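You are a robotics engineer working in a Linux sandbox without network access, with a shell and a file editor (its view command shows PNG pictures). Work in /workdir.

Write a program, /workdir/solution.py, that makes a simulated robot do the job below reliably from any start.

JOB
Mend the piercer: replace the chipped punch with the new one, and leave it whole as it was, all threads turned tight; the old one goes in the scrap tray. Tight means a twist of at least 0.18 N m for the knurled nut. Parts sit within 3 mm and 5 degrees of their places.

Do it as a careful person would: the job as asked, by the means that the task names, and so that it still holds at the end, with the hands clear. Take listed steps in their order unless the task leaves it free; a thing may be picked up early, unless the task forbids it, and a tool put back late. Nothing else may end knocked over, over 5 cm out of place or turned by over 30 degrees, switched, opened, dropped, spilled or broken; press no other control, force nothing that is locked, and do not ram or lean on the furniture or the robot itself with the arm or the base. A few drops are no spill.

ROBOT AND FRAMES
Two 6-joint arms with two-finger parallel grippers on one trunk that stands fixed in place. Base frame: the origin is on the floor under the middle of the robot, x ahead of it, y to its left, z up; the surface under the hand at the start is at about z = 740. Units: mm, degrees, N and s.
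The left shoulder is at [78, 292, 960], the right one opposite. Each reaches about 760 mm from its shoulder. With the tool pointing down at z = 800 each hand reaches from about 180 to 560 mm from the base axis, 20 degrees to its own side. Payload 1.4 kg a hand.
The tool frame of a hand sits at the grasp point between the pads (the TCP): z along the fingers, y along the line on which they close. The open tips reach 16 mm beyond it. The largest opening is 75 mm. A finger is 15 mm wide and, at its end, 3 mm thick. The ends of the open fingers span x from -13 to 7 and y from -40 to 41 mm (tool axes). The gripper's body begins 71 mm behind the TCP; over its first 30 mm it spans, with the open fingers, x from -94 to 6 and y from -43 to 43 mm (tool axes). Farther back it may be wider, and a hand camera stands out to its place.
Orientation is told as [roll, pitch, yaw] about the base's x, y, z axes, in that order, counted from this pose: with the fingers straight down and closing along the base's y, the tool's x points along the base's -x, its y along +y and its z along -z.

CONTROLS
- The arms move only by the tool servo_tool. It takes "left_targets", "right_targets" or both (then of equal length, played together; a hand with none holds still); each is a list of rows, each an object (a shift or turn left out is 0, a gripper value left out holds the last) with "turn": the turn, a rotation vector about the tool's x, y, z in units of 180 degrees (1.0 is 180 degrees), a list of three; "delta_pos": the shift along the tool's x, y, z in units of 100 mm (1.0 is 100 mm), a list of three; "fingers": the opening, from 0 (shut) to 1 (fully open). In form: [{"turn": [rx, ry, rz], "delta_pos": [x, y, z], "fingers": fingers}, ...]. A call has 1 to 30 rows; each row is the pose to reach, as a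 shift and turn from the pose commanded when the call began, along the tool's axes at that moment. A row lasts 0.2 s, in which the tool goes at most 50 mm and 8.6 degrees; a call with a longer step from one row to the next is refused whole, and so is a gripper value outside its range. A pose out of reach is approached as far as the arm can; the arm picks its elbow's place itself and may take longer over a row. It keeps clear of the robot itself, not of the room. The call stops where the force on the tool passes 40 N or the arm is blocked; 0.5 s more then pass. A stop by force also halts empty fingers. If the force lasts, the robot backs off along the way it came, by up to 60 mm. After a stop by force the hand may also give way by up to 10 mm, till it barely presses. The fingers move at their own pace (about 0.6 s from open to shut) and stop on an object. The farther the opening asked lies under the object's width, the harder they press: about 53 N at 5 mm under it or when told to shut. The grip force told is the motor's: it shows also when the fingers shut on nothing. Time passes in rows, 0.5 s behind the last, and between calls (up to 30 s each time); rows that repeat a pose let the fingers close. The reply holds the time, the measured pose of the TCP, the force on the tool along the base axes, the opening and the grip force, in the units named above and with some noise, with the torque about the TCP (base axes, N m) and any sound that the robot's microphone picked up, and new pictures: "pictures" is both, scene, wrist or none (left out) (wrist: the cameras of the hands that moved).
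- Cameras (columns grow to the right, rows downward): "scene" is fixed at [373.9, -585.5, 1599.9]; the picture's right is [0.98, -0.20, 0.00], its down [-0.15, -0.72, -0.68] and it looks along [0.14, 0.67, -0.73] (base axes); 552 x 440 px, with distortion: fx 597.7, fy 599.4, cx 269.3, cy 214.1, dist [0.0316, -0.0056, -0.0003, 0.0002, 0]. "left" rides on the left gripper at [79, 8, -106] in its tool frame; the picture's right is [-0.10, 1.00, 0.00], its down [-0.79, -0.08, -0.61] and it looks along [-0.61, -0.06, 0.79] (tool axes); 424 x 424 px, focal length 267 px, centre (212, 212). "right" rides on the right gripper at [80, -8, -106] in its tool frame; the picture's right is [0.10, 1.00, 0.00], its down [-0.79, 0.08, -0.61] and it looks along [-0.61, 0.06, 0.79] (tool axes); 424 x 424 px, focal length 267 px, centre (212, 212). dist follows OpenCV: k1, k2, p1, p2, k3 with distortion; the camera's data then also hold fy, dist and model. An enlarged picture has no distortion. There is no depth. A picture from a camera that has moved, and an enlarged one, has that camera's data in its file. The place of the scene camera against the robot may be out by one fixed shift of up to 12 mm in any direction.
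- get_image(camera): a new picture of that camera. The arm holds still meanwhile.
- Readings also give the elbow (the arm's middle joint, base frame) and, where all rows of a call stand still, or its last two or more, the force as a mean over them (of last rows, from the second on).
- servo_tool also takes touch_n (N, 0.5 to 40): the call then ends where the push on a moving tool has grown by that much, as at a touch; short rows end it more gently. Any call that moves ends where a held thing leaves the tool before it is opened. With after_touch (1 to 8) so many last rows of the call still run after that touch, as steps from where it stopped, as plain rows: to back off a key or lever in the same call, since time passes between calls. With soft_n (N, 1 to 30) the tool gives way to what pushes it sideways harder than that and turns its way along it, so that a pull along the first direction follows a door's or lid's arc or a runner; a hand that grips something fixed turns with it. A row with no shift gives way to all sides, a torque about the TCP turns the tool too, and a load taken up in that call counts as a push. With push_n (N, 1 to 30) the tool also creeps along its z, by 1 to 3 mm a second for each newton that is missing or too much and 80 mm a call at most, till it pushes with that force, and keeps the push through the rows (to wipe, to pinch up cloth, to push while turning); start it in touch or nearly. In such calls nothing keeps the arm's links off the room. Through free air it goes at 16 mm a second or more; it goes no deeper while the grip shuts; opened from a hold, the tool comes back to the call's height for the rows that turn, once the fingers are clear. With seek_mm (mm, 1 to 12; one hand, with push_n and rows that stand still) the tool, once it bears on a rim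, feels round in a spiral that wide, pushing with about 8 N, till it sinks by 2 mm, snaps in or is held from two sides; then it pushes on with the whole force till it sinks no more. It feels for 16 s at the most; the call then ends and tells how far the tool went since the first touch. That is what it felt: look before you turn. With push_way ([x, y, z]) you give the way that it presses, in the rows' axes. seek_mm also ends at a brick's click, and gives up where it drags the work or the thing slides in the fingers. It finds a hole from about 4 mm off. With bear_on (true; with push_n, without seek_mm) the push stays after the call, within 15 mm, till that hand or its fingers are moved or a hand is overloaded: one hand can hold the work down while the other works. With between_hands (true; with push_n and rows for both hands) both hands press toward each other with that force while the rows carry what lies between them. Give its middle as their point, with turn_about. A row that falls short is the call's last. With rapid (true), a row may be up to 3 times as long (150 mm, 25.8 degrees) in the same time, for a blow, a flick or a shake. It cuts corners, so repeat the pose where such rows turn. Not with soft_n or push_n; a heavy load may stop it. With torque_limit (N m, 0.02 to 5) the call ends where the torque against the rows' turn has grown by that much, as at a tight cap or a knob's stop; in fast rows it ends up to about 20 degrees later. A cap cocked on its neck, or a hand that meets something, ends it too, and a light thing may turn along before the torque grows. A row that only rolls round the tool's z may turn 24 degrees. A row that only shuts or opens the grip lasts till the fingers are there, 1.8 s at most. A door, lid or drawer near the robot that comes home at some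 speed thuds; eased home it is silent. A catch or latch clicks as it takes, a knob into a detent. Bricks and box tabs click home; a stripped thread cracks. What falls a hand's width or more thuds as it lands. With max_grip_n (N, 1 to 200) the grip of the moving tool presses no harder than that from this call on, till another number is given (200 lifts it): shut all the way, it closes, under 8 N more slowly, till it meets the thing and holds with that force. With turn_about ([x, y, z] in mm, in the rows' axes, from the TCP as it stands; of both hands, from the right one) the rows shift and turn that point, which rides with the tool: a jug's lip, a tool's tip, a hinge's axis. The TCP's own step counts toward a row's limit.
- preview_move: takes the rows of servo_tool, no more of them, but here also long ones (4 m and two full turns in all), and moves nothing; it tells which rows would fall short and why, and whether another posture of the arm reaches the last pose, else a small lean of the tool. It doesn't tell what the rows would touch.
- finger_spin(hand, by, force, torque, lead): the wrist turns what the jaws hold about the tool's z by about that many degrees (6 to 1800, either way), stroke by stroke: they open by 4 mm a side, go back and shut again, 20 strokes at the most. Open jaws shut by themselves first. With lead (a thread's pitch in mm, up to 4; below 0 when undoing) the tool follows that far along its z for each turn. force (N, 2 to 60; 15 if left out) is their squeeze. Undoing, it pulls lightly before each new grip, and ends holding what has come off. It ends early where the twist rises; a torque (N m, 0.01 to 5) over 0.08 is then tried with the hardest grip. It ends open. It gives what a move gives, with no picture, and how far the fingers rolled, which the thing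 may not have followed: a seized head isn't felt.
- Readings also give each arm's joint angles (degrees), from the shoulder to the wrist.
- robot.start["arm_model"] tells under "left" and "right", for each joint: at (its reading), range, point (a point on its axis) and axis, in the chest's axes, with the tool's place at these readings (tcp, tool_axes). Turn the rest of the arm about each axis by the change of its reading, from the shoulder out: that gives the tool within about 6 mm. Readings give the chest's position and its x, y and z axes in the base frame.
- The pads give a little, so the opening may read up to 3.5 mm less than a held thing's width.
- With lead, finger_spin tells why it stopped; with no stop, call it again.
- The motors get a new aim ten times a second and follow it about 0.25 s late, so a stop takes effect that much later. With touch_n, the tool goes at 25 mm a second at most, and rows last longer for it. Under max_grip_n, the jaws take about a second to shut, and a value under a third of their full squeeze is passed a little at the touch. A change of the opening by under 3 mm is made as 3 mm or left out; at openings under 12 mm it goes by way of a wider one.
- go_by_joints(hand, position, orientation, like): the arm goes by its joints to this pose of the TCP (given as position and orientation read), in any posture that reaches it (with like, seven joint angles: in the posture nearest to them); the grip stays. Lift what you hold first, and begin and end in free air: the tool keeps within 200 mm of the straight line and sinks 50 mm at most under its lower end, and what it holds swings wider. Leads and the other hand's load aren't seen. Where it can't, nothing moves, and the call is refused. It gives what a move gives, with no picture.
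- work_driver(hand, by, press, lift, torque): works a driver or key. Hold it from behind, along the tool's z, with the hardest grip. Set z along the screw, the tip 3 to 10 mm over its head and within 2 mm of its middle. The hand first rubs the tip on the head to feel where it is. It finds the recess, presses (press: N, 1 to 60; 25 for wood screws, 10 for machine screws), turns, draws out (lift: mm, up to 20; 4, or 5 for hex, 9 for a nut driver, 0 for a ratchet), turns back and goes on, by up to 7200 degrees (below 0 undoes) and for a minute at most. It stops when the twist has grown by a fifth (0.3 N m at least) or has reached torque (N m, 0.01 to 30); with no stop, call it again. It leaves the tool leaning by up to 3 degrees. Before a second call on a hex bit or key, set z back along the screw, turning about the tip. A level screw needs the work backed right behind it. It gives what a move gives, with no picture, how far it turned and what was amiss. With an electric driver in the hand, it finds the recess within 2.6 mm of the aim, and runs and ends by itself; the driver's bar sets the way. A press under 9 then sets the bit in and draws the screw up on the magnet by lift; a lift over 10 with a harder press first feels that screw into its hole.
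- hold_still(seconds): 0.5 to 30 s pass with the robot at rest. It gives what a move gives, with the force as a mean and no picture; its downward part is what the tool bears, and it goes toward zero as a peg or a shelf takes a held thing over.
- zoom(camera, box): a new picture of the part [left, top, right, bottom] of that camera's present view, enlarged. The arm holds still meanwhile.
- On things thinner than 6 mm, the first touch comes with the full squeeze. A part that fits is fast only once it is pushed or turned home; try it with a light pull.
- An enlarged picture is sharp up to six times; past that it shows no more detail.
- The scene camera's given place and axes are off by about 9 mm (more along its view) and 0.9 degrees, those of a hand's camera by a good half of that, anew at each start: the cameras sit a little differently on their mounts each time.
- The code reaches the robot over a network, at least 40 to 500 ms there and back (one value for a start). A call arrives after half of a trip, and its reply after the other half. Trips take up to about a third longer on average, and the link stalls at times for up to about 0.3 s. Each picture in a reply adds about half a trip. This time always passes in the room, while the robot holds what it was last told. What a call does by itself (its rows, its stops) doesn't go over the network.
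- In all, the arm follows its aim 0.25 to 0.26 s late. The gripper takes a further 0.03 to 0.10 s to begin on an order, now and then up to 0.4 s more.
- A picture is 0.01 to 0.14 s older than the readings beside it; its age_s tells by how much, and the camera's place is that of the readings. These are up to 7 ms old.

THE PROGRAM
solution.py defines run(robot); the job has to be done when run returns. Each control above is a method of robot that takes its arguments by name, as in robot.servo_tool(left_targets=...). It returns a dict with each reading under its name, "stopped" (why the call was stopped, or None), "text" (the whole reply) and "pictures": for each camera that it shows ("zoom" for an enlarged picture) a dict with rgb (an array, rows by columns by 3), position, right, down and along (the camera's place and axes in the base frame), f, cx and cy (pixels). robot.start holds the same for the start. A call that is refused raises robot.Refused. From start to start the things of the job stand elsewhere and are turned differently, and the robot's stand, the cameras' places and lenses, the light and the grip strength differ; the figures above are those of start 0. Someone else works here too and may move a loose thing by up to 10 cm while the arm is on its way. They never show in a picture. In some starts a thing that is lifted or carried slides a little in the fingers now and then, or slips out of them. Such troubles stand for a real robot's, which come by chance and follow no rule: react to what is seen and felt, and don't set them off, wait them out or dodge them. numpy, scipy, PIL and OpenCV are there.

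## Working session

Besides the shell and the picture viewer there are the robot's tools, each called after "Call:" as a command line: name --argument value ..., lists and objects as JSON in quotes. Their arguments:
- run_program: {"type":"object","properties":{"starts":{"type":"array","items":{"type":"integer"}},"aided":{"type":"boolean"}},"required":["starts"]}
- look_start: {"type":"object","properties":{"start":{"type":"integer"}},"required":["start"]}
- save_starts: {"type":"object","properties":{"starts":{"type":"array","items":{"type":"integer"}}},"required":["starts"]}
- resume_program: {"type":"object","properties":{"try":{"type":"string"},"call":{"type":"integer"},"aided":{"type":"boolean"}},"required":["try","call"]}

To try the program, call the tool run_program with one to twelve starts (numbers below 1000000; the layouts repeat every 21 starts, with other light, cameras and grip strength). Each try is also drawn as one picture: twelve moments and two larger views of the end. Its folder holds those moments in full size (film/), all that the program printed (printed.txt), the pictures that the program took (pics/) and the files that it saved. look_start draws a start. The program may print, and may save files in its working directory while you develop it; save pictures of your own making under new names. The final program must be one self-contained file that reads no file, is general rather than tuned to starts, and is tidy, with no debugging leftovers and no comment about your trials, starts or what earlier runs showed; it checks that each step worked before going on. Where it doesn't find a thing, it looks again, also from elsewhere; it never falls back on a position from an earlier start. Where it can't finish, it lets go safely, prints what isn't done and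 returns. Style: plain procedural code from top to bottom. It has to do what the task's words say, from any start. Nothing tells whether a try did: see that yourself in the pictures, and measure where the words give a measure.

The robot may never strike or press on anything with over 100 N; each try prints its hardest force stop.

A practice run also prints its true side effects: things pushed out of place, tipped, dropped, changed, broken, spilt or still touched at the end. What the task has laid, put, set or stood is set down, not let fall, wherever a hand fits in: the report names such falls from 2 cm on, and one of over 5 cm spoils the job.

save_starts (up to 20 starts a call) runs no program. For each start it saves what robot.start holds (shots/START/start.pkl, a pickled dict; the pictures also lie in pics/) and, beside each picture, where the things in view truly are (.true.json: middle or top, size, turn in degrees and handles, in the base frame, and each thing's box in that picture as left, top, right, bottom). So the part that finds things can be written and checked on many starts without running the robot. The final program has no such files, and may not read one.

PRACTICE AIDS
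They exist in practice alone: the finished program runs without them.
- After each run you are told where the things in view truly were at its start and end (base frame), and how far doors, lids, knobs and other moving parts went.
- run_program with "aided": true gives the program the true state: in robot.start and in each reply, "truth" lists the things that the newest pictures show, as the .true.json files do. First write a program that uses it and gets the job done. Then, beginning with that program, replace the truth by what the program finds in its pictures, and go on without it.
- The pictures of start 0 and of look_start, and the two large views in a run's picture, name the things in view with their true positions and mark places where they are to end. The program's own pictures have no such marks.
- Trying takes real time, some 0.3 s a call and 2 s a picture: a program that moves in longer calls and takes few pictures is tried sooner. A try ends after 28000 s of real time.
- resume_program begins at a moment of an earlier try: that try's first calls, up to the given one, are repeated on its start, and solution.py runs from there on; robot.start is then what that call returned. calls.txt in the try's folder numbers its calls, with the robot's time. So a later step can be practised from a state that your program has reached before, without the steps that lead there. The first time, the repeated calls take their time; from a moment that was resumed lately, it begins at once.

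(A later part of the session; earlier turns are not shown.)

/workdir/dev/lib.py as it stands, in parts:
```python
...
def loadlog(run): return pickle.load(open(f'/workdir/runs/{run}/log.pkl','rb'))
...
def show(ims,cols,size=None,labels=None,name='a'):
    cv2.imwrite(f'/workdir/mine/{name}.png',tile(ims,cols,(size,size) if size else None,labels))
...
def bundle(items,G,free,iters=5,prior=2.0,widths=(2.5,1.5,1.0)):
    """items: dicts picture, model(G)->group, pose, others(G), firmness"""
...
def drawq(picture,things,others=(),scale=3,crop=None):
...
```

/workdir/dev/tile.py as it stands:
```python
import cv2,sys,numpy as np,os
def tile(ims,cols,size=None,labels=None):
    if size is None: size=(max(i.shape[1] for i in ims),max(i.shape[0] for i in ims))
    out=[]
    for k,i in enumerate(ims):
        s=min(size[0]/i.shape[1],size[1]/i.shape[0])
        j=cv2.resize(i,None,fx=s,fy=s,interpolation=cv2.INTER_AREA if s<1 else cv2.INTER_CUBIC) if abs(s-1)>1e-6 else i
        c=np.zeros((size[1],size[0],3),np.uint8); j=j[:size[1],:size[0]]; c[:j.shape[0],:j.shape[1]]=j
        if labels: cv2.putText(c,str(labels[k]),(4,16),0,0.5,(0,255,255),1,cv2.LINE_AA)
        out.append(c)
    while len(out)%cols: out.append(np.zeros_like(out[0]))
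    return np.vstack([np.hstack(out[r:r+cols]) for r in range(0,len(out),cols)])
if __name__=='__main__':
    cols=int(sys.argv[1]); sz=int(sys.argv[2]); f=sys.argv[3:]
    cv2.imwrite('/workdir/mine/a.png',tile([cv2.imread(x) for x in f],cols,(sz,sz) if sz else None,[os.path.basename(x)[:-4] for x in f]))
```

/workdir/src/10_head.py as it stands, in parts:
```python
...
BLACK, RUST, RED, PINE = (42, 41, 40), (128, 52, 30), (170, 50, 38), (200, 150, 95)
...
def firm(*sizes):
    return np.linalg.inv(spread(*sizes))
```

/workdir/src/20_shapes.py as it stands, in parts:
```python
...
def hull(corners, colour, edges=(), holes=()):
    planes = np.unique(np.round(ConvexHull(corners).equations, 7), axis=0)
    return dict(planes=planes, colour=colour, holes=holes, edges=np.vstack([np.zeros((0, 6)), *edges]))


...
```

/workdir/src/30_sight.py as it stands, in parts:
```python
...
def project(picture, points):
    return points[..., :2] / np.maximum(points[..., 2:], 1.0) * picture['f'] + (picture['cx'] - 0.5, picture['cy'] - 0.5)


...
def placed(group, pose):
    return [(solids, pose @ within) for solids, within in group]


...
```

Call:
run_program --starts '[0,3,5,7,11,13,19,10]' --aided true

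```text
start 0: the program ran to its end; ended at 3201 s after 1319 calls; force stops 0; side effects: pp nut1 on the floor; picture: runs/024_start0/film.png
truly, at the start (base frame, mm): thin punch middle [501.0, 106.0, 792.0], turned -90.0 degrees; thin punch middle [501.0, 34.0, 792.0], turned -90.0 degrees; new punch middle [608.0, -174.0, 780.0], turned -130.0 degrees; retainer plate middle [501.0, 70.0, 777.0], turned -90.0 degrees; knurled nut middle [501.0, 154.0, 790.0], turned -90.0 degrees; knurled nut middle [501.0, -14.0, 790.0], turned -90.0 degrees; chipped punch middle [501.0, 70.0, 792.0], turned -90.0 degrees; scrap tray top [531.0, 275.0, 756.0], turned 90.0 degrees; repair board middle [481.0, 70.0, 746.0], turned -90.0 degrees; punch holder middle [501.0, 70.0, 775.0], turned -90.0 degrees; scrap tray middle [531.0, 275.0, 764.0], turned -90.0 degrees; punch stand middle [541.0, -130.0, 758.0], turned -90.0 degrees
truly, at the end (base frame, mm): thin punch middle [501.0, 106.0, 792.0], turned -87.0 degrees; thin punch middle [501.0, 34.0, 792.0], turned -89.0 degrees; new punch middle [501.0, 70.0, 792.0], turned -57.0 degrees; retainer plate middle [501.0, 70.0, 777.0], turned -90.0 degrees; knurled nut middle [501.0, 155.0, 790.0], turned -20.0 degrees; chipped punch middle [499.0, 256.0, 784.0], turned -30.0 degrees; scrap tray top [531.0, 275.0, 756.0], turned 90.0 degrees; scrap tray middle [531.0, 275.0, 764.0], turned -90.0 degrees; folded work shirt middle [490.0, 596.0, 769.0], turned -89.0 degrees; punch stand middle [543.0, -126.0, 758.0], turned -90.0 degrees; folded work shirt middle [507.0, 601.0, 749.0], turned -91.0 degrees; repair board middle [481.0, 70.0, 746.0], turned -90.0 degrees; punch holder middle [501.0,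 71.0, 775.0], turned -90.0 degrees
Stopped: the right nut could not be brought to its place. Not done: screw the right nut on tight; check that the chipped punch is in the tray.
t=3200 calls=1319

start 3: the program ran to its end; ended at 1292 s after 571 calls; force stops 0; side effects: none; picture: runs/024_start3/film.png
truly, at the start (base frame, mm): thin punch middle [501.0, 56.0, 792.0], turned -90.0 degrees; thin punch middle [501.0, -16.0, 792.0], turned -90.0 degrees; new punch middle [583.0, -209.0, 780.0], turned -108.0 degrees; retainer plate middle [501.0, 20.0, 777.0], turned -90.0 degrees; knurled nut middle [501.0, 104.0, 790.0], turned -90.0 degrees; knurled nut middle [501.0, -64.0, 790.0], turned -90.0 degrees; chipped punch middle [501.0, 20.0, 792.0], turned -90.0 degrees; scrap tray top [531.0, 225.0, 756.0], turned 90.0 degrees; scrap tray middle [531.0, 225.0, 764.0], turned -90.0 degrees; punch holder middle [501.0, 20.0, 775.0], turned -90.0 degrees; repair board middle [481.0, 20.0, 746.0], turned -90.0 degrees; punch stand middle [541.0, -180.0, 758.0], turned -90.0 degrees; folded work shirt middle [490.0, 546.0, 769.0], turned -89.0 degrees; folded work shirt middle [507.0, 551.0, 749.0], turned -91.0 degrees
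truly, at the end (base frame, mm): thin punch middle [500.0, 56.0, 792.0], turned -90.0 degrees; thin punch middle [501.0, -16.0, 792.0], turned -90.0 degrees; new punch middle [718.0, -120.0, 750.0], turned -43.0 degrees; retainer plate middle [396.0, 18.0, 757.0], turned -90.0 degrees; knurled nut middle [397.0, -139.0, 759.0], turned -9.0 degrees; chipped punch middle [537.0, 229.0, 784.0], turned -30.0 degrees; scrap tray top [531.0, 225.0, 756.0], turned 90.0 degrees; scrap tray middle [531.0, 225.0, 764.0], turned -90.0 degrees; folded work shirt middle [490.0, 546.0, 769.0], turned -89.0 degrees; punch stand middle [541.0, -180.0, 758.0], turned -90.0 degrees; folded work shirt middle [507.0, 551.0, 749.0], turned -91.0 degrees; repair board middle [481.0, 20.0, 746.0], turned -90.0 degrees; punch holder middle [501.0, 20.0, 775.0], turned -90.0 degrees
Stopped: the new punch could not be brought to its place. Not done: fit the new punch; put the plate on; screw the left nut on tight; screw the right nut on tight; check that the chipped punch is in the tray.
t=1292 calls=571

start 5: the program ran to its end; ended at 1225 s after 584 calls; force stops 0; side effects: none; picture: runs/024_start5/film.png
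truly, at the start (base frame, mm): thin punch middle [501.0, 106.0, 792.0], turned -90.0 degrees; thin punch middle [501.0, 34.0, 792.0], turned -90.0 degrees; new punch middle [479.0, -158.0, 780.0], turned -102.0 degrees; retainer plate middle [501.0, 70.0, 777.0], turned -90.0 degrees; knurled nut middle [501.0, 154.0, 790.0], turned -90.0 degrees; knurled nut middle [501.0, -14.0, 790.0], turned -90.0 degrees; chipped punch middle [501.0, 70.0, 792.0], turned -90.0 degrees; scrap tray top [531.0, 275.0, 756.0], turned 90.0 degrees; scrap tray middle [531.0, 275.0, 764.0], turned -90.0 degrees; punch holder middle [501.0, 70.0, 775.0], turned -90.0 degrees; repair board middle [481.0, 70.0, 746.0], turned -90.0 degrees; punch stand middle [541.0, -130.0, 758.0], turned -90.0 degrees
truly, at the end (base frame, mm): thin punch middle [500.0, 106.0, 792.0], turned -90.0 degrees; thin punch middle [500.0, 34.0, 792.0], turned -90.0 degrees; new punch middle [479.0, -158.0, 780.0], turned -102.0 degrees; retainer plate middle [396.0, 70.0, 757.0], turned -90.0 degrees; knurled nut middle [394.0, -90.0, 759.0], turned -116.0 degrees; chipped punch middle [484.0, 48.0, 782.0], turned -46.0 degrees; scrap tray top [533.0, 275.0, 756.0], turned 90.0 degrees; scrap tray middle [533.0, 275.0, 764.0], turned -90.0 degrees; folded work shirt middle [490.0, 596.0, 769.0], turned -89.0 degrees; punch stand middle [541.0, -130.0, 758.0], turned -90.0 degrees; folded work shirt middle [507.0, 601.0, 749.0], turned -91.0 degrees; repair board middle [481.0, 70.0, 746.0], turned -90.0 degrees; punch holder middle [500.0, 70.0, 775.0], turned -90.0 degrees
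Stopped: the chipped punch could not be brought to its place. Not done: put the chipped punch in the tray; fit the new punch; put the plate on; screw the left nut on tight; screw the right nut on tight; check that the chipped punch is in the tray.
t=1225 calls=584

start 7: the program ran to its end; ended at 2038 s after 900 calls; force stops 2, the hardest at 40 N; side effects: pp worn was dropped, not set down; picture: runs/024_start7/film.png
truly, at the start (base frame, mm): thin punch middle [501.0, 56.0, 792.0], turned -90.0 degrees; thin punch middle [501.0, -16.0, 792.0], turned -90.0 degrees; new punch middle [619.0, -153.0, 780.0], turned 146.0 degrees; retainer plate middle [501.0, 20.0, 777.0], turned -90.0 degrees; knurled nut middle [501.0, 104.0, 790.0], turned -90.0 degrees; knurled nut middle [501.0, -64.0, 790.0], turned -90.0 degrees; chipped punch middle [501.0, 20.0, 792.0], turned -90.0 degrees; scrap tray top [531.0, 225.0, 756.0], turned 90.0 degrees; repair board middle [481.0, 20.0, 746.0], turned -90.0 degrees; punch holder middle [501.0, 20.0, 775.0], turned -90.0 degrees; scrap tray middle [531.0, 225.0, 764.0], turned -90.0 degrees; punch stand middle [541.0, -180.0, 758.0], turned -90.0 degrees
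truly, at the end (base frame, mm): thin punch middle [507.0, 59.0, 792.0], turned -90.0 degrees; thin punch middle [507.0, -13.0, 792.0], turned -90.0 degrees; new punch middle [622.0, -152.0, 780.0], turned 146.0 degrees; retainer plate middle [399.0, 23.0, 757.0], turned -90.0 degrees; knurled nut middle [398.0, 182.0, 759.0], turned 0.0 degrees; knurled nut middle [401.0, -137.0, 759.0], turned -20.0 degrees; chipped punch middle [431.0, 85.0, 762.0], turned 14.0 degrees; scrap tray top [534.0, 226.0, 756.0], turned 90.0 degrees; folded work shirt middle [490.0, 546.0, 769.0], turned -89.0 degrees; scrap tray middle [534.0, 226.0, 764.0], turned -90.0 degrees; punch stand middle [544.0, -179.0, 758.0], turned -90.0 degrees; folded work shirt middle [507.0, 551.0, 749.0], turned -91.0 degrees; repair board middle [484.0, 21.0, 746.0], turned -90.0 degrees; punch holder middle [507.0, 23.0, 775.0], turned -90.0 degrees
Stopped: the chipped punch could not be brought to its place. Not done: put the chipped punch in the tray; fit the new punch; put the plate on; screw the left nut on tight; screw the right nut on tight; check that the chipped punch is in the tray.
t=2038 calls=900

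start 11: the program ran to its end; ended at 1413 s after 607 calls; force stops 0; side effects: pp worn was dropped, not set down; picture: runs/024_start11/film.png
truly, at the start (base frame, mm): thin punch middle [501.0, 106.0, 792.0], turned -90.0 degrees; thin punch middle [501.0, 34.0, 792.0], turned -90.0 degrees; new punch middle [557.0, -96.0, 780.0], turned 16.0 degrees; retainer plate middle [501.0, 70.0, 777.0], turned -90.0 degrees; knurled nut middle [501.0, 154.0, 790.0], turned -90.0 degrees; knurled nut middle [501.0, -14.0, 790.0], turned -90.0 degrees; chipped punch middle [501.0, 70.0, 792.0], turned -90.0 degrees; scrap tray top [529.0, 246.0, 756.0], turned -82.0 degrees; scrap tray middle [529.0, 246.0, 764.0], turned 98.0 degrees; punch holder middle [501.0, 70.0, 775.0], turned -90.0 degrees; repair board middle [481.0, 70.0, 746.0], turned -90.0 degrees; punch stand middle [541.0, -131.0, 758.0], turned -91.0 degrees
truly, at the end (base frame, mm): thin punch middle [502.0, 107.0, 792.0], turned -90.0 degrees; thin punch middle [502.0, 35.0, 792.0], turned -90.0 degrees; new punch middle [557.0, -96.0, 780.0], turned 16.0 degrees; retainer plate middle [397.0, 71.0, 757.0], turned -90.0 degrees; knurled nut middle [397.0, 230.0, 759.0], turned -1.0 degrees; knurled nut middle [395.0, -89.0, 759.0], turned -44.0 degrees; chipped punch middle [573.0, 232.0, 766.0], turned -128.0 degrees; scrap tray top [535.0, 245.0, 756.0], turned -81.0 degrees; folded work shirt middle [490.0, 596.0, 769.0], turned -89.0 degrees; scrap tray middle [535.0, 245.0, 764.0], turned 99.0 degrees; punch stand middle [541.0, -131.0, 758.0], turned -91.0 degrees; repair board middle [481.0, 70.0, 746.0], turned -90.0 degrees; punch holder middle [502.0, 70.0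, 775.0], turned -90.0 degrees
Stopped: the chipped punch could not be brought to its place. Not done: put the chipped punch in the tray; fit the new punch; put the plate on; screw the left nut on tight; screw the right nut on tight; check that the chipped punch is in the tray.
t=1412 calls=607

start 13: the program ran to its end; ended at 1968 s after 901 calls; force stops 0; side effects: none; picture: runs/024_start13/film.png
truly, at the start (base frame, mm): thin punch middle [501.0, 56.0, 792.0], turned -90.0 degrees; thin punch middle [501.0, -16.0, 792.0], turned -90.0 degrees; new punch middle [593.0, -215.0, 780.0], turned 113.0 degrees; retainer plate middle [501.0, 20.0, 777.0], turned -90.0 degrees; knurled nut middle [501.0, 104.0, 790.0], turned -90.0 degrees; knurled nut middle [501.0, -64.0, 790.0], turned -90.0 degrees; chipped punch middle [501.0, 20.0, 792.0], turned -90.0 degrees; scrap tray top [531.0, 225.0, 756.0], turned 90.0 degrees; repair board middle [481.0, 20.0, 746.0], turned -90.0 degrees; punch stand middle [541.0, -180.0, 758.0], turned -90.0 degrees; punch holder middle [501.0, 20.0, 775.0], turned -90.0 degrees; folded work shirt middle [489.0, 546.0, 769.0], turned -89.0 degrees; folded work shirt middle [506.0, 551.0, 749.0], turned -91.0 degrees
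truly, at the end (base frame, mm): thin punch middle [500.0, 56.0, 792.0], turned -90.0 degrees; thin punch middle [500.0, -16.0, 792.0], turned -91.0 degrees; new punch middle [500.0, 20.0, 792.0], turned -171.0 degrees; retainer plate middle [500.0, 21.0, 777.0], turned -91.0 degrees; knurled nut middle [501.0, 104.0, 790.0], turned 26.0 degrees; knurled nut middle [500.0, -64.0, 790.0], turned -110.0 degrees; chipped punch middle [534.0, 227.0, 784.0], turned -46.0 degrees; scrap tray top [531.0, 225.0, 756.0], turned 90.0 degrees; scrap tray middle [531.0, 225.0, 764.0], turned -90.0 degrees; folded work shirt middle [489.0, 546.0, 769.0], turned -89.0 degrees; punch stand middle [541.0, -180.0, 758.0], turned -90.0 degrees; folded work shirt middle [506.0, 551.0, 749.0], turned -91.0 degrees; repair board middle [481.0, 20.0, 746.0], turned -90.0 degrees; punch holder middle [500.0, 20.0, 775.0], turned -90.0 degrees
The piercer is mended.
t=1968 calls=901

start 19: the program ran to its end; ended at 1761 s after 868 calls; force stops 0; side effects: pp worn was dropped, not set down; picture: runs/024_start19/film.png
truly, at the start (base frame, mm): thin punch middle [551.0, 156.0, 792.0], turned -90.0 degrees; thin punch middle [551.0, 84.0, 792.0], turned -90.0 degrees; new punch middle [553.0, -67.0, 780.0], turned 47.0 degrees; retainer plate middle [551.0, 120.0, 777.0], turned -90.0 degrees; knurled nut middle [551.0, 204.0, 790.0], turned -90.0 degrees; knurled nut middle [551.0, 36.0, 790.0], turned -90.0 degrees; chipped punch middle [551.0, 120.0, 792.0], turned -90.0 degrees; scrap tray top [581.0, 325.0, 756.0], turned 90.0 degrees; repair board middle [531.0, 120.0, 746.0], turned -90.0 degrees; punch holder middle [551.0, 120.0, 775.0], turned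 -90.0 degrees; punch stand middle [591.0, -80.0, 758.0], turned -90.0 degrees; scrap tray middle [581.0, 325.0, 764.0], turned -90.0 degrees
truly, at the end (base frame, mm): thin punch middle [547.0, 155.0, 792.0], turned -91.0 degrees; thin punch middle [547.0, 83.0, 792.0], turned -90.0 degrees; new punch middle [553.0, -67.0, 780.0], turned 47.0 degrees; retainer plate middle [441.0, 120.0, 757.0], turned -91.0 degrees; knurled nut middle [457.0, 280.0, 759.0], turned 23.0 degrees; knurled nut middle [444.0, -40.0, 759.0], turned -75.0 degrees; chipped punch middle [563.0, 297.0, 784.0], turned -33.0 degrees; scrap tray top [581.0, 325.0, 756.0], turned 90.0 degrees; scrap tray middle [581.0, 325.0, 764.0], turned -90.0 degrees; folded work shirt middle [539.0, 646.0, 769.0], turned -89.0 degrees; punch stand middle [591.0, -80.0, 758.0], turned -90.0 degrees; folded work shirt middle [556.0, 651.0, 749.0], turned -91.0 degrees; repair board middle [531.0, 120.0, 746.0], turned -90.0 degrees; punch holder middle [547.0, 119.0, 775.0], turned -91.0 degrees
Stopped: the chipped punch could not be brought to its place. Not done: put the chipped punch in the tray; fit the new punch; put the plate on; screw the left nut on tight; screw the right nut on tight; check that the chipped punch is in the tray.
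t=1761 calls=868

start 10: the program ran to its end; ended at 2023 s after 1028 calls; force stops 0; side effects: none; picture: runs/024_start10/film.png
truly, at the start (base frame, mm): thin punch middle [501.0, 56.0, 792.0], turned -90.0 degrees; thin punch middle [501.0, -16.0, 792.0], turned -90.0 degrees; new punch middle [600.0, -180.0, 780.0], turned -70.0 degrees; retainer plate middle [501.0, 20.0, 777.0], turned -90.0 degrees; knurled nut middle [501.0, 104.0, 790.0], turned -90.0 degrees; knurled nut middle [501.0, -64.0, 790.0], turned -90.0 degrees; chipped punch middle [501.0, 20.0, 792.0], turned -90.0 degrees; scrap tray top [531.0, 225.0, 756.0], turned 90.0 degrees; scrap tray middle [531.0, 225.0, 764.0], turned -90.0 degrees; punch holder middle [501.0, 20.0, 775.0], turned -90.0 degrees; repair board middle [481.0, 20.0, 746.0], turned -90.0 degrees; punch stand middle [541.0, -180.0, 758.0], turned -90.0 degrees; folded work shirt middle [490.0, 546.0, 769.0], turned -89.0 degrees; folded work shirt middle [507.0, 551.0, 749.0], turned -91.0 degrees
truly, at the end (base frame, mm): thin punch middle [501.0, 55.0, 792.0], turned -90.0 degrees; thin punch middle [501.0, -17.0, 792.0], turned -90.0 degrees; new punch middle [501.0, 19.0, 792.0], turned -24.0 degrees; retainer plate middle [502.0, 20.0, 777.0], turned -90.0 degrees; knurled nut middle [389.0, 149.0, 759.0], turned 79.0 degrees; knurled nut middle [399.0, -139.0, 759.0], turned -142.0 degrees; chipped punch middle [533.0, 249.0, 784.0], turned -29.0 degrees; scrap tray top [536.0, 229.0, 756.0], turned 91.0 degrees; scrap tray middle [536.0, 229.0, 764.0], turned -89.0 degrees; folded work shirt middle [490.0, 546.0, 769.0], turned -89.0 degrees; punch stand middle [541.0,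 -180.0, 758.0], turned -90.0 degrees; folded work shirt middle [507.0, 551.0, 749.0], turned -91.0 degrees; repair board middle [481.0, 20.0, 746.0], turned -90.0 degrees; punch holder middle [501.0, 19.0, 775.0], turned -90.0 degrees
Stopped: the left nut could not be brought to its place. Not done: screw the left nut on tight; screw the right nut on tight; check that the chipped punch is in the tray.
t=2023 calls=1028
```

```bash
cd /workdir
cat > dev/dr.py <<'E'
import sys,re
run=sys.argv[1]
for s in sys.argv[2:]:
    print('==',s); out=[]; seen=False; lasttruth=''
    for l in open(f'/workdir/runs/{run}_start{s}/log.txt'):
        m=re.match(r'\[(\d+) [^]]*\] *(.*)',l)
        if not m: continue
        c,t=m.groups(); t=re.sub(r'(\d+)\.\d*(?=[\] ,])',lambda m:m.group(0) if m.group(1)=='0' else m.group(1),t); t=re.sub(r' +',' ',t).replace('[ ','[').replace(' ]',']')
        for a,b in (('chipped punch','old'),('new punch','new'),('right nut','Rn'),('left nut','Ln'),('the ',''),('; commanded pose is now measured one',''),('servo_tool stopped in ','')): t=t.replace(a,b)
        if t.startswith('DROP') or 'left tool' in t: out.append('\n %s %s'%(c,t)); seen=True
        elif not seen: continue
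        elif t.startswith('truth'):
            if t!=lasttruth: out.append('T'+t[6:].replace(', ',',')); lasttruth=t
        elif t.startswith('search') and 'stand' not in t and 'tray' not in t:
            p=t.split(); 
            if float(p[2])>0.4: out.append('S%s %s'%(p[2],t[t.index('at [')+3:]))
        elif t.startswith('on seat') and float(t.split()[3])>0.4: out.append('seat'+t.split()[3])
        elif t.startswith('plan'): out.append('%s:'%c+' '.join(t.split()[2:]))
        elif t.startswith('MISSED') and 'slipped' not in t: out.append('!'+t[7:].replace('is not where it was','gone').replace('is out of reach','far'))
        elif t.startswith('STOPPED') and 'injected' not in t or t.startswith('TEXT'): out.append(t[:50])
        elif t.startswith('put'): out.append('put')
    for line in ' | '.join(out).split('\n'):
        if line.strip(): print(line[:int(__import__('os').environ.get('W',330))])
E
python3 dev/dr.py 024 0 3 5 7
```

```text
== 0
 189 DROP Rn [-92 -150 89] | S0.8 [-63 -128 10] lean 3 | T[([0.0,84,38],-90,0),([-63,-128,7],-100,0)] | 195:aside [0.99] right lean 0 tilt 10 yaw 29 | put | 
 331 DROP Ln [-103 161 63] | S0.74 [-98 161 7] lean 2 | T[([-99,160,7],-1,0),([-105,-162,7],-100,0)] | 338:aside [0.99] left lean 0 tilt 10 yaw -15 | put | 367:aside [0.66] left lean 0 tilt 20 yaw -90 | 
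 382 DROP plate [7 -3 109] | seat0.49 | S0.86 [-72 -8 3] lean 1 | T[([-73,-8,5],-86,180)] | 388:aside [-0.72] right lean 0 tilt 10 yaw 94 | put | 433:in_the_tray [0.8] left lean 0 tilt 20 yaw -60 | put | 460:on_the_holder [0.55] right lean 0 tilt 45 yaw 15 | 
 479 DROP new [116 -243 94] | S0.63 [106 -243 26] lean 0 | T[([106,-245,28],-130,0)] | 487:on_the_holder [0.55] right lean 0 tilt 45 yaw 15 | put | 522:on_the_holder [0.67] left lean 0 tilt 20 yaw -90 | 
 541 DROP plate [-30 -7 122] | seat0.49 | S0.95 [-73 -3 4] lean 1 | T[([-74,-4,5],-87,0)] | 547:on_the_holder [-0.61] left lean 0 tilt 10 yaw -87 | put | 582:on_the_holder [0.92] left lean 0 tilt 15 yaw -15 | 
 595 DROP Ln [-13 94 87] | S0.74 [-62 130 12] lean 1 | T[([-61,130,7],5,0),([-105,-162,7],-100,0)] | 601:on_the_holder [0.83] left lean 0 tilt 30 yaw -0 | put | 759:on_the_holder [0.86] right lean 0 tilt 25 yaw 30 | 
 774 DROP Rn [0.6 -83 89] | T[([0.0,84,38],-21,0),([455,-236,-739],-174,90)] | S0.44 [46 -199 10] lean 86 | S0.51 [3 -105 13] lean 103 | 825:laid_ready [-99 -0.9 -0.9] right lean 103 tilt 35 yaw 9 | !Rn gone | S0.45 [41 -203 12] lean 95 | S0.46 [0.39 -99 39] lean 120 | 841:laid_ready [-99 0.64] right lean 120 tilt 20 yaw 90 | !R
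== 3
 273 DROP Ln [-76 141 87] | S0.74 [-49 122 4] lean 2 | T[([-51,123,7],39,0),([-104,-159,7],-9,0)] | 279:aside [0.95] left lean 0 tilt 15 yaw -30 | put | 314:aside [0.66] left lean 0 tilt 30 yaw -90 | 
 332 DROP plate [-92 -13 37] | seat0.43 | S0.81 [-101 1 4] lean 0 | T[([-103,1,5],-90,0)] | 339:aside [0.87] left lean 0 tilt 10 yaw -90 | put | 362:in_the_tray [0.79] left lean 0 tilt 25 yaw -60 | put | 388:on_the_holder [0.75] right lean 0 tilt 25 yaw 15 | 
 402 DROP new [5 -5 92] | S0.52 [255 -68 31] lean 56 | S0.44 [17 4 17] lean 92 | T[([217,-140,-2],-43,95)] | 415:stood_up [-4 -6 -6] left lean 56 tilt -30 yaw -143 | !new far | S0.53 [237 -137 -16] lean 97 | 427:stood_up [-2 -2 -2] right lean 97 tilt 35 yaw 40 | !new far | S0.49 [237 -133 -20] lean 103 | S0.53 [231 -135 -13] lea
== 5
 349 DROP old [8 71 88] | S0.48 [96 189 9] lean 126 | T[([-16,-22,30],-46,96)] | 361:in_the_tray [-0.08 -99 -0.08 -0.08] left lean 126 tilt 15 yaw -39 | !old gone | S0.57 [90 174 11] lean 50 | S0.64 [-10 165 24] lean 55 | 373:in_the_tray [0.6] left lean 55 tilt -5 yaw -7 | !old gone | S0.54 [91 172 11] lean 44 | S0.65 [88 236 14
== 7
 148 STOPPED row 7 (right hand): held thing left tool | S0.76 [-103 -160 6] lean 3 | T[([0.0,84,38],-90,0),([-103,-161,7],-24,0)] | 155:aside [0.99] right lean 0 tilt 10 yaw 30 | put | put | 298:aside [0.64] left lean 0 tilt 30 yaw -90 | 
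 314 DROP plate [-74 -10 104] | seat0.41 | S0.82 [-66 1 4] lean 0 | T[([-67,1,5],-90,180)] | 320:aside [-0.58 -0.58] right lean 0 tilt 10 yaw 90 | !fingers do not get round plate | seat0.43 | S0.84 [-66 0.57 4] lean 1 | 361:aside [-0.52 -0.52] right lean 0 tilt 10 yaw 90 | !fingers do not get round plate | seat0.43 | S0.86 [-67 
 674 DROP old [7 89 80] | seat0.42 | S0.52 [87 176 11] lean 38 | S0.58 [86 234 13] lean 130 | S0.54 [89 216 9] lean 37 | T[([-76,62,10],14,95)] | 686:in_the_tray [-0.35 -99 -0.72 -0.52] left lean 130 tilt 15 yaw -26 | !old gone | S0.54 [85 232 12] lean 48 | S0.6 [87 169 10] lean 50 | 696:stood_up [-1 -1 -1 -1] left lean 50 tilt 
```

```bash
cd /workdir && python3 dev/dr.py 024 11 13 19 10
```

```text
== 11
 170 DROP Rn [-1 -81 89] | seat0.89 | put | put | 311:aside [0.72] left lean 0 tilt 15 yaw -90 | 
 324 DROP plate [-76 -6 101] | seat0.42 | S0.87 [-69 -1 3] lean 1 | T[([-70,-1,5],-89,180)] | 330:aside [-0.79 -0.79] right lean 0 tilt 10 yaw 91 | !fingers do not get round plate | seat0.42 | S0.86 [-70 -1 3] lean 1 | T[([-71,-2,5],-89,180)] | 370:aside [-0.78] left lean 0 tilt 15 yaw -89 | put | 416:in_the_tray [0.84] left lea
 432 DROP old [30 178 90] | T[([71,162,14],-128,95)] | seat0.41 | S0.41 [36 166 44] lean 86 | seat0.41 | S0.5 [103 170 9] lean 94 | 470:in_the_tray [0.19] left lean 94 tilt 30 yaw -75 | !old gone | S0.44 [99 185 8] lean 87 | seat0.41 | S0.42 [99 178 12] lean 88 | seat0.47 | 537:in_the_tray [0.85] left lean 0 tilt 20 yaw -60 | !o
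== 13
 192 DROP Rn [2 -80 85] | seat0.83 | put | 
 336 DROP Ln [-77 141 87] | S0.7 [-50 125 6] lean 2 | T[([-52,124,7],40,0),([-108,-160,7],-91,0)] | 342:aside [0.98] left lean 0 tilt 10 yaw -30 | put | 368:aside [0.58] left lean 0 tilt 35 yaw -90 | 
 382 DROP plate [-91 -8 108] | S0.89 [-105 6 4] lean 1 | T[([-105,6,5],-90,0)] | 388:aside [0.87] left lean 0 tilt 10 yaw -90 | put | 411:in_the_tray [0.74] left lean 0 tilt 25 yaw -60 | put | 437:on_the_holder [0.51] right lean 0 tilt 45 yaw 15 | put | 479:on_the_holder [0.58] left lean 0 tilt 35 yaw -91 | 
 492 DROP plate [-93 -10 91] | S0.9 [-111 5 4] lean 1 | T[([-112,5,5],-90,0)] | 498:on_the_holder [0.58] left lean 0 tilt 35 yaw -90 | put | 533:on_the_holder [0.9] left lean 0 tilt 20 yaw -15 | 
 551 DROP Ln [-108 164 90] | S0.66 [-105 164 8] lean 2 | T[([-106,163,7],56,0),([-108,-160,7],-91,0)] | 557:on_the_holder [0.9] left lean 0 tilt 20 yaw -15 | put | 701:on_the_holder [0.87] right lean 0 tilt 25 yaw 30 | 
 721 DROP Rn [-106 -161 66] | S0.76 [-107 -161 4] lean 1 | T[([0.0,84,38],26,0),([-110,-161,7],-91,0)] | 728:on_the_holder [0.87] right lean 0 tilt 25 yaw 30 | put | S0.6 [33 208 27] lean 6 | T[([34,207,32],-46,0)]
== 19
 248 DROP Rn [-104 -158 17] | S0.74 [-111 -162 14] lean 5 | T[([2,84,38],-91,0),([-110,-159,7],-76,0)] | 255:aside [0.98] right lean 0 tilt 10 yaw 29 | put | 
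 575 DROP Ln [3 80 93] | S0.73 [75 61 10] lean 1 | T[([79,60,7],10,0),([-104,-159,7],-75,0)] | 581:aside [0.78] left lean 0 tilt 35 yaw -15 | put | 607:aside [0.52] left lean 0 tilt 30 yaw -90 | 
 619 DROP plate [10 -5 89] | seat0.9 | 623:aside [0.53] left lean 0 tilt 30 yaw -90 | 
 634 STOPPED row 8 (left hand): held thing left tool | seat0.93 | 638:aside [-0.11 -0.11] left lean 0 tilt 10 yaw -90 | put | 664:in_the_tray [0.73] left lean 0 tilt 25 yaw -60 | 
 677 DROP old [15 183 91] | S0.49 [100 182 8] lean 108 | S0.57 [102 235 3] lean 83 | S0.49 [13 178 35] lean 9 | T[([16,178,32],-33,0)] | 689:stood_up [-2 -2 -2 -2] left lean 83 tilt -20 yaw -94 | !old far | S0.49 [90 182 15] lean 131 | 700:in_the_tray [-1 -99 -1 -1] left lean 131 tilt 15 yaw 33 | !old far | S0.41 [91 171 14] lea
== 10
 156 DROP Rn [-31 -106 89] | S0.71 [-94 -195 12] lean 3 | T[([0.0,84,38],-90,0),([-92,-195,7],-158,180)] | 162:aside [0.98] right lean 0 tilt 10 yaw 15 | put | 
 298 DROP Ln [-102 159 65] | S0.72 [-103 161 5] lean 2 | T[([-104,161,7],-2,0),([-102,-159,7],-142,180)] | 305:aside [0.99] left lean 0 tilt 10 yaw -15 | put | 331:aside [0.64] right lean 0 tilt 40 yaw 90 | put | 365:in_the_tray [0.79] left lean 0 tilt 25 yaw -60 | 
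 378 DROP old [3 -2 88] | seat0.84 | 382:in_the_tray [0.77] left lean 0 tilt 25 yaw -60 | put | 408:on_the_holder [0.77] right lean 0 tilt 25 yaw 15 | put | 456:on_the_holder [0.64] left lean 0 tilt 30 yaw -90 | put | 486:on_the_holder [0.92] left lean 0 tilt 20 yaw -15 | 
 502 DROP Ln [-1 83 86] | S0.63 [15 71 39] lean 89 | T[([11,73,43],49,90),([-102,-159,7],-142,180)] | 508:stood_up [0.34] left lean 89 tilt 40 yaw -41 | put | 537:on_the_holder [0.92] left lean 0 tilt 15 yaw -15 | put | !Ln is not down on its seat | seat0.76 | S0.72 [-4 85 42] lean 34 | T[([-1,83,38],66,180),([-102,-159,7],-142,
```

```bash
cd /workdir && cat > dev/a23.py <<'E'
exec(open('/workdir/dev/lib.py').read())
ims=[];lab=[]
def add(run,call,name,zoom=True,crop=60,k=0):
    F=[f for f in loadlog(run)['fits'] if f['call']>=call and f['name']==name and (f['picture']['f']>300)==zoom]
    f=F[k]; im=f['picture']['rgb'][:,:,::-1]; c=project(f['picture'],f['found']['pose'][:3,3]).astype(int)
    if crop: im=im[max(0,c[1]-crop):c[1]+crop,max(0,c[0]-crop):c[0]+crop]
    ims.append(cv2.resize(np.clip(im*min(2.5,110/np.median(im)),0,255).astype(np.uint8),(300,300),interpolation=cv2.INTER_CUBIC)); lab.append('%s %d %.2f'%(run[9:],f['call'],f['found']['score']))
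add('024_start10',157,'NUT'); add('024_start10',299,'NUT'); add('024_start10',163,'NUT',False,50,1); add('024_start10',306,'NUT',False,50,1); add('024_start10',170,'NUT',True,110)
add('024_start7',315,'PLATE',True,0); add('024_start3',333,'PLATE',True,0); add('024_start5',350,'HOLDER',False,0); add('024_start7',675,'HOLDER',False,0); add('024_start11',433,'HOLDER',False,0)
show(ims,5,300,lab)
E
python3 dev/a23.py
```

```text
(no output)
```

View /workdir/mine/a.png

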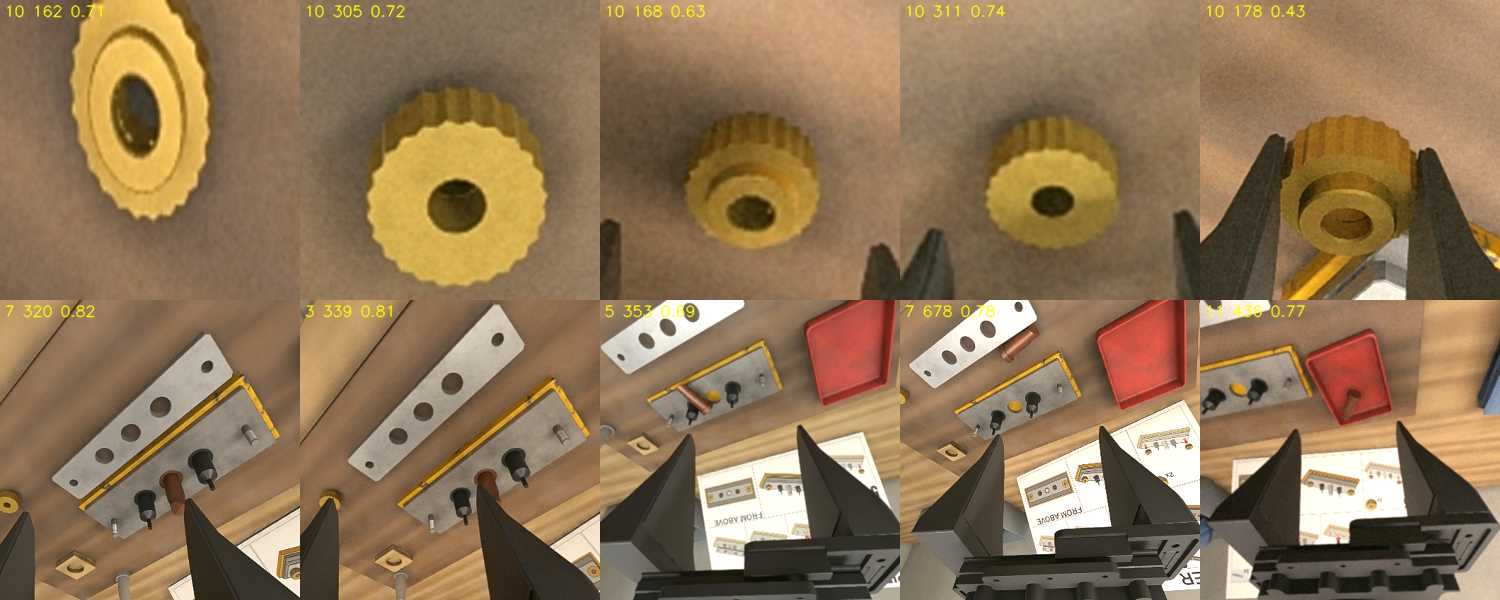

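```bash
cd /workdir && python3 - <<'E'
import glob,re,pickle,numpy as np
for d in sorted(glob.glob('/workdir/runs/02[24]_start*')):
    T=open(d+'/log.txt').read()
    if 'left the tool' not in T: continue
    L=pickle.load(open(d+'/log.pkl','rb'))['log']
    for i,(n,k,r) in enumerate(L):
        if 'left the tool' in (r.get('stopped') or ''):
            h='left' if 'left hand' in r['stopped'] else 'right'
            j=max(j for j in range(i) if L[j][1].get('max_grip_n'))
            g=L[j][2]; 
            print(d[-11:],i,'w %.0f'%g[h+'_gripper_width'],'since grip %.1f s, %d calls'%(r['t']-g['t'],i-j),'moved',np.subtract(r[h+'_position'],g[h+'_position']).round())
E
grep -h "^\[.*\] put " runs/022_start2/log.txt | cut -c1-50 | head -8; grep -h "plan " runs/022_start2/log.txt | cut -c1-50 | head -8
```

```text
/022_start0 334 w 17 since grip 2.7 s, 1 calls moved [ 2. -1. 72.]
022_start12 305 w 24 since grip 5.8 s, 2 calls moved [-103.   74.   40.]
022_start13 440 w 17 since grip 1.9 s, 1 calls moved [ 2. -2. 50.]
022_start16 333 w 44 since grip 13.9 s, 7 calls moved [-95.  -5.   7.]
022_start16 445 w 44 since grip 2.0 s, 1 calls moved [11. -7. 63.]
022_start19 382 w 17 since grip 2.6 s, 1 calls moved [ 4. -2. 54.]
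022_start19 723 w 25 since grip 2.0 s, 1 calls moved [ 1.  0. 52.]
024_start19 630 w 44 since grip 2.3 s, 1 calls moved [11. -3. 72.]
/024_start7 147 w 25 since grip 13.8 s, 7 calls moved [-110.  -72.  -16.]
[146 t365 w513] put right nut board [-104.84 -159.
[301 t718 w955] put left nut board [-89.91 153.41 
[328 t771 w999] put plate board [-105.99    0.58  
[351 t816 w1050] put chipped punch board [ 34.16 2
[402 t915 w1144] put new punch holder [ 0.41  0.06
[438 t989 w1224] put plate holder [ 0.63  0.21 19.
[487 t1080 w1308] put left nut holder [-0.16 83.73
[671 t1503 w1811] put right nut holder [  0.07 -84
[301 t718 w956] plan plate on_the_strip 0.56 right
[328 t771 w1010] plan chipped punch in_the_tray 0.
[351 t816 w1053] plan new punch on_the_holder 0.63
[367 t852 w1085] plan new punch on_the_holder 0.64
[402 t915 w1145] plan plate on_the_holder 0.56 rig
[438 t989 w1226] plan left nut on_the_holder 0.69 
[621 t1403 w1721] plan right nut on_the_holder 0.8
```

```bash
cd /workdir
cat > dev/a24.py <<'E'
exec(open('/workdir/dev/lib.py').read())
def tray(G):
    solids=[hull([(x,y,z) for x in (-G['bx'],G['bx']) for y in (-G['by'],G['by']) for z in (0,4)],RED)]
    for sx,sy in ((1,0),(-1,0),(0,1),(0,-1)):
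        def bar(x,y,z,cut): return [(sx*x+sy*s*(x-cut),sy*y+sx*s*(y-cut),z) for s in (-1,1)]
        bars=[(G['x'],G['y'],G['h']),(G['x']-G['t'],G['y']-G['t'],G['h']),(G['bx'],G['by'],0),(G['bx']-G['t'],G['by']-G['t'],4)]
        solids.append(hull([p for b in bars for p in bar(*b,0)],RED,[line(*bar(*b,8),4.1) for b in bars]))
    return [(solids,np.eye(4))]
items=[]
for s in (0,3,5,7,11,13,19,10):
    F=[f for f in loadlog(f'024_start{s}')['fits'] if f['name']=='TRAY' and f['found']['score']>0.6 and f['found']['count']>80]
    for f in F[:1]+F[len(F)//2:][:1]+F[-1:]: items.append(dict(picture=f['picture'],model=tray,pose=f['found']['pose'],others=f['others'],firmness=firm(4,4,1,.5,.5,2)))
G=bundle(items,dict(x=50,y=64.7,h=24.5,t=3,bx=48,by=63),['x','y','h','t','bx','by'],6,widths=(3,2,1.0))
show([drawq(i['picture'],placed(tray(G),i['pose']),i['others'],3,8) for i in items[::6]],4,380)
E
python3 dev/a24.py | tail -3
```

```text
4 0.601 {'x': 50.43, 'y': 65.49, 'h': 23.66, 't': 2.8, 'bx': 48.15, 'by': 64.52}
5 0.623 {'x': 50.38, 'y': 65.43, 'h': 23.73, 't': 2.83, 'bx': 48.34, 'by': 64.37}
sd {'x': np.float64(0.08), 'y': np.float64(0.13), 'h': np.float64(0.14), 't': np.float64(0.05), 'bx': np.float64(0.09), 'by': np.float64(0.12)}
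```

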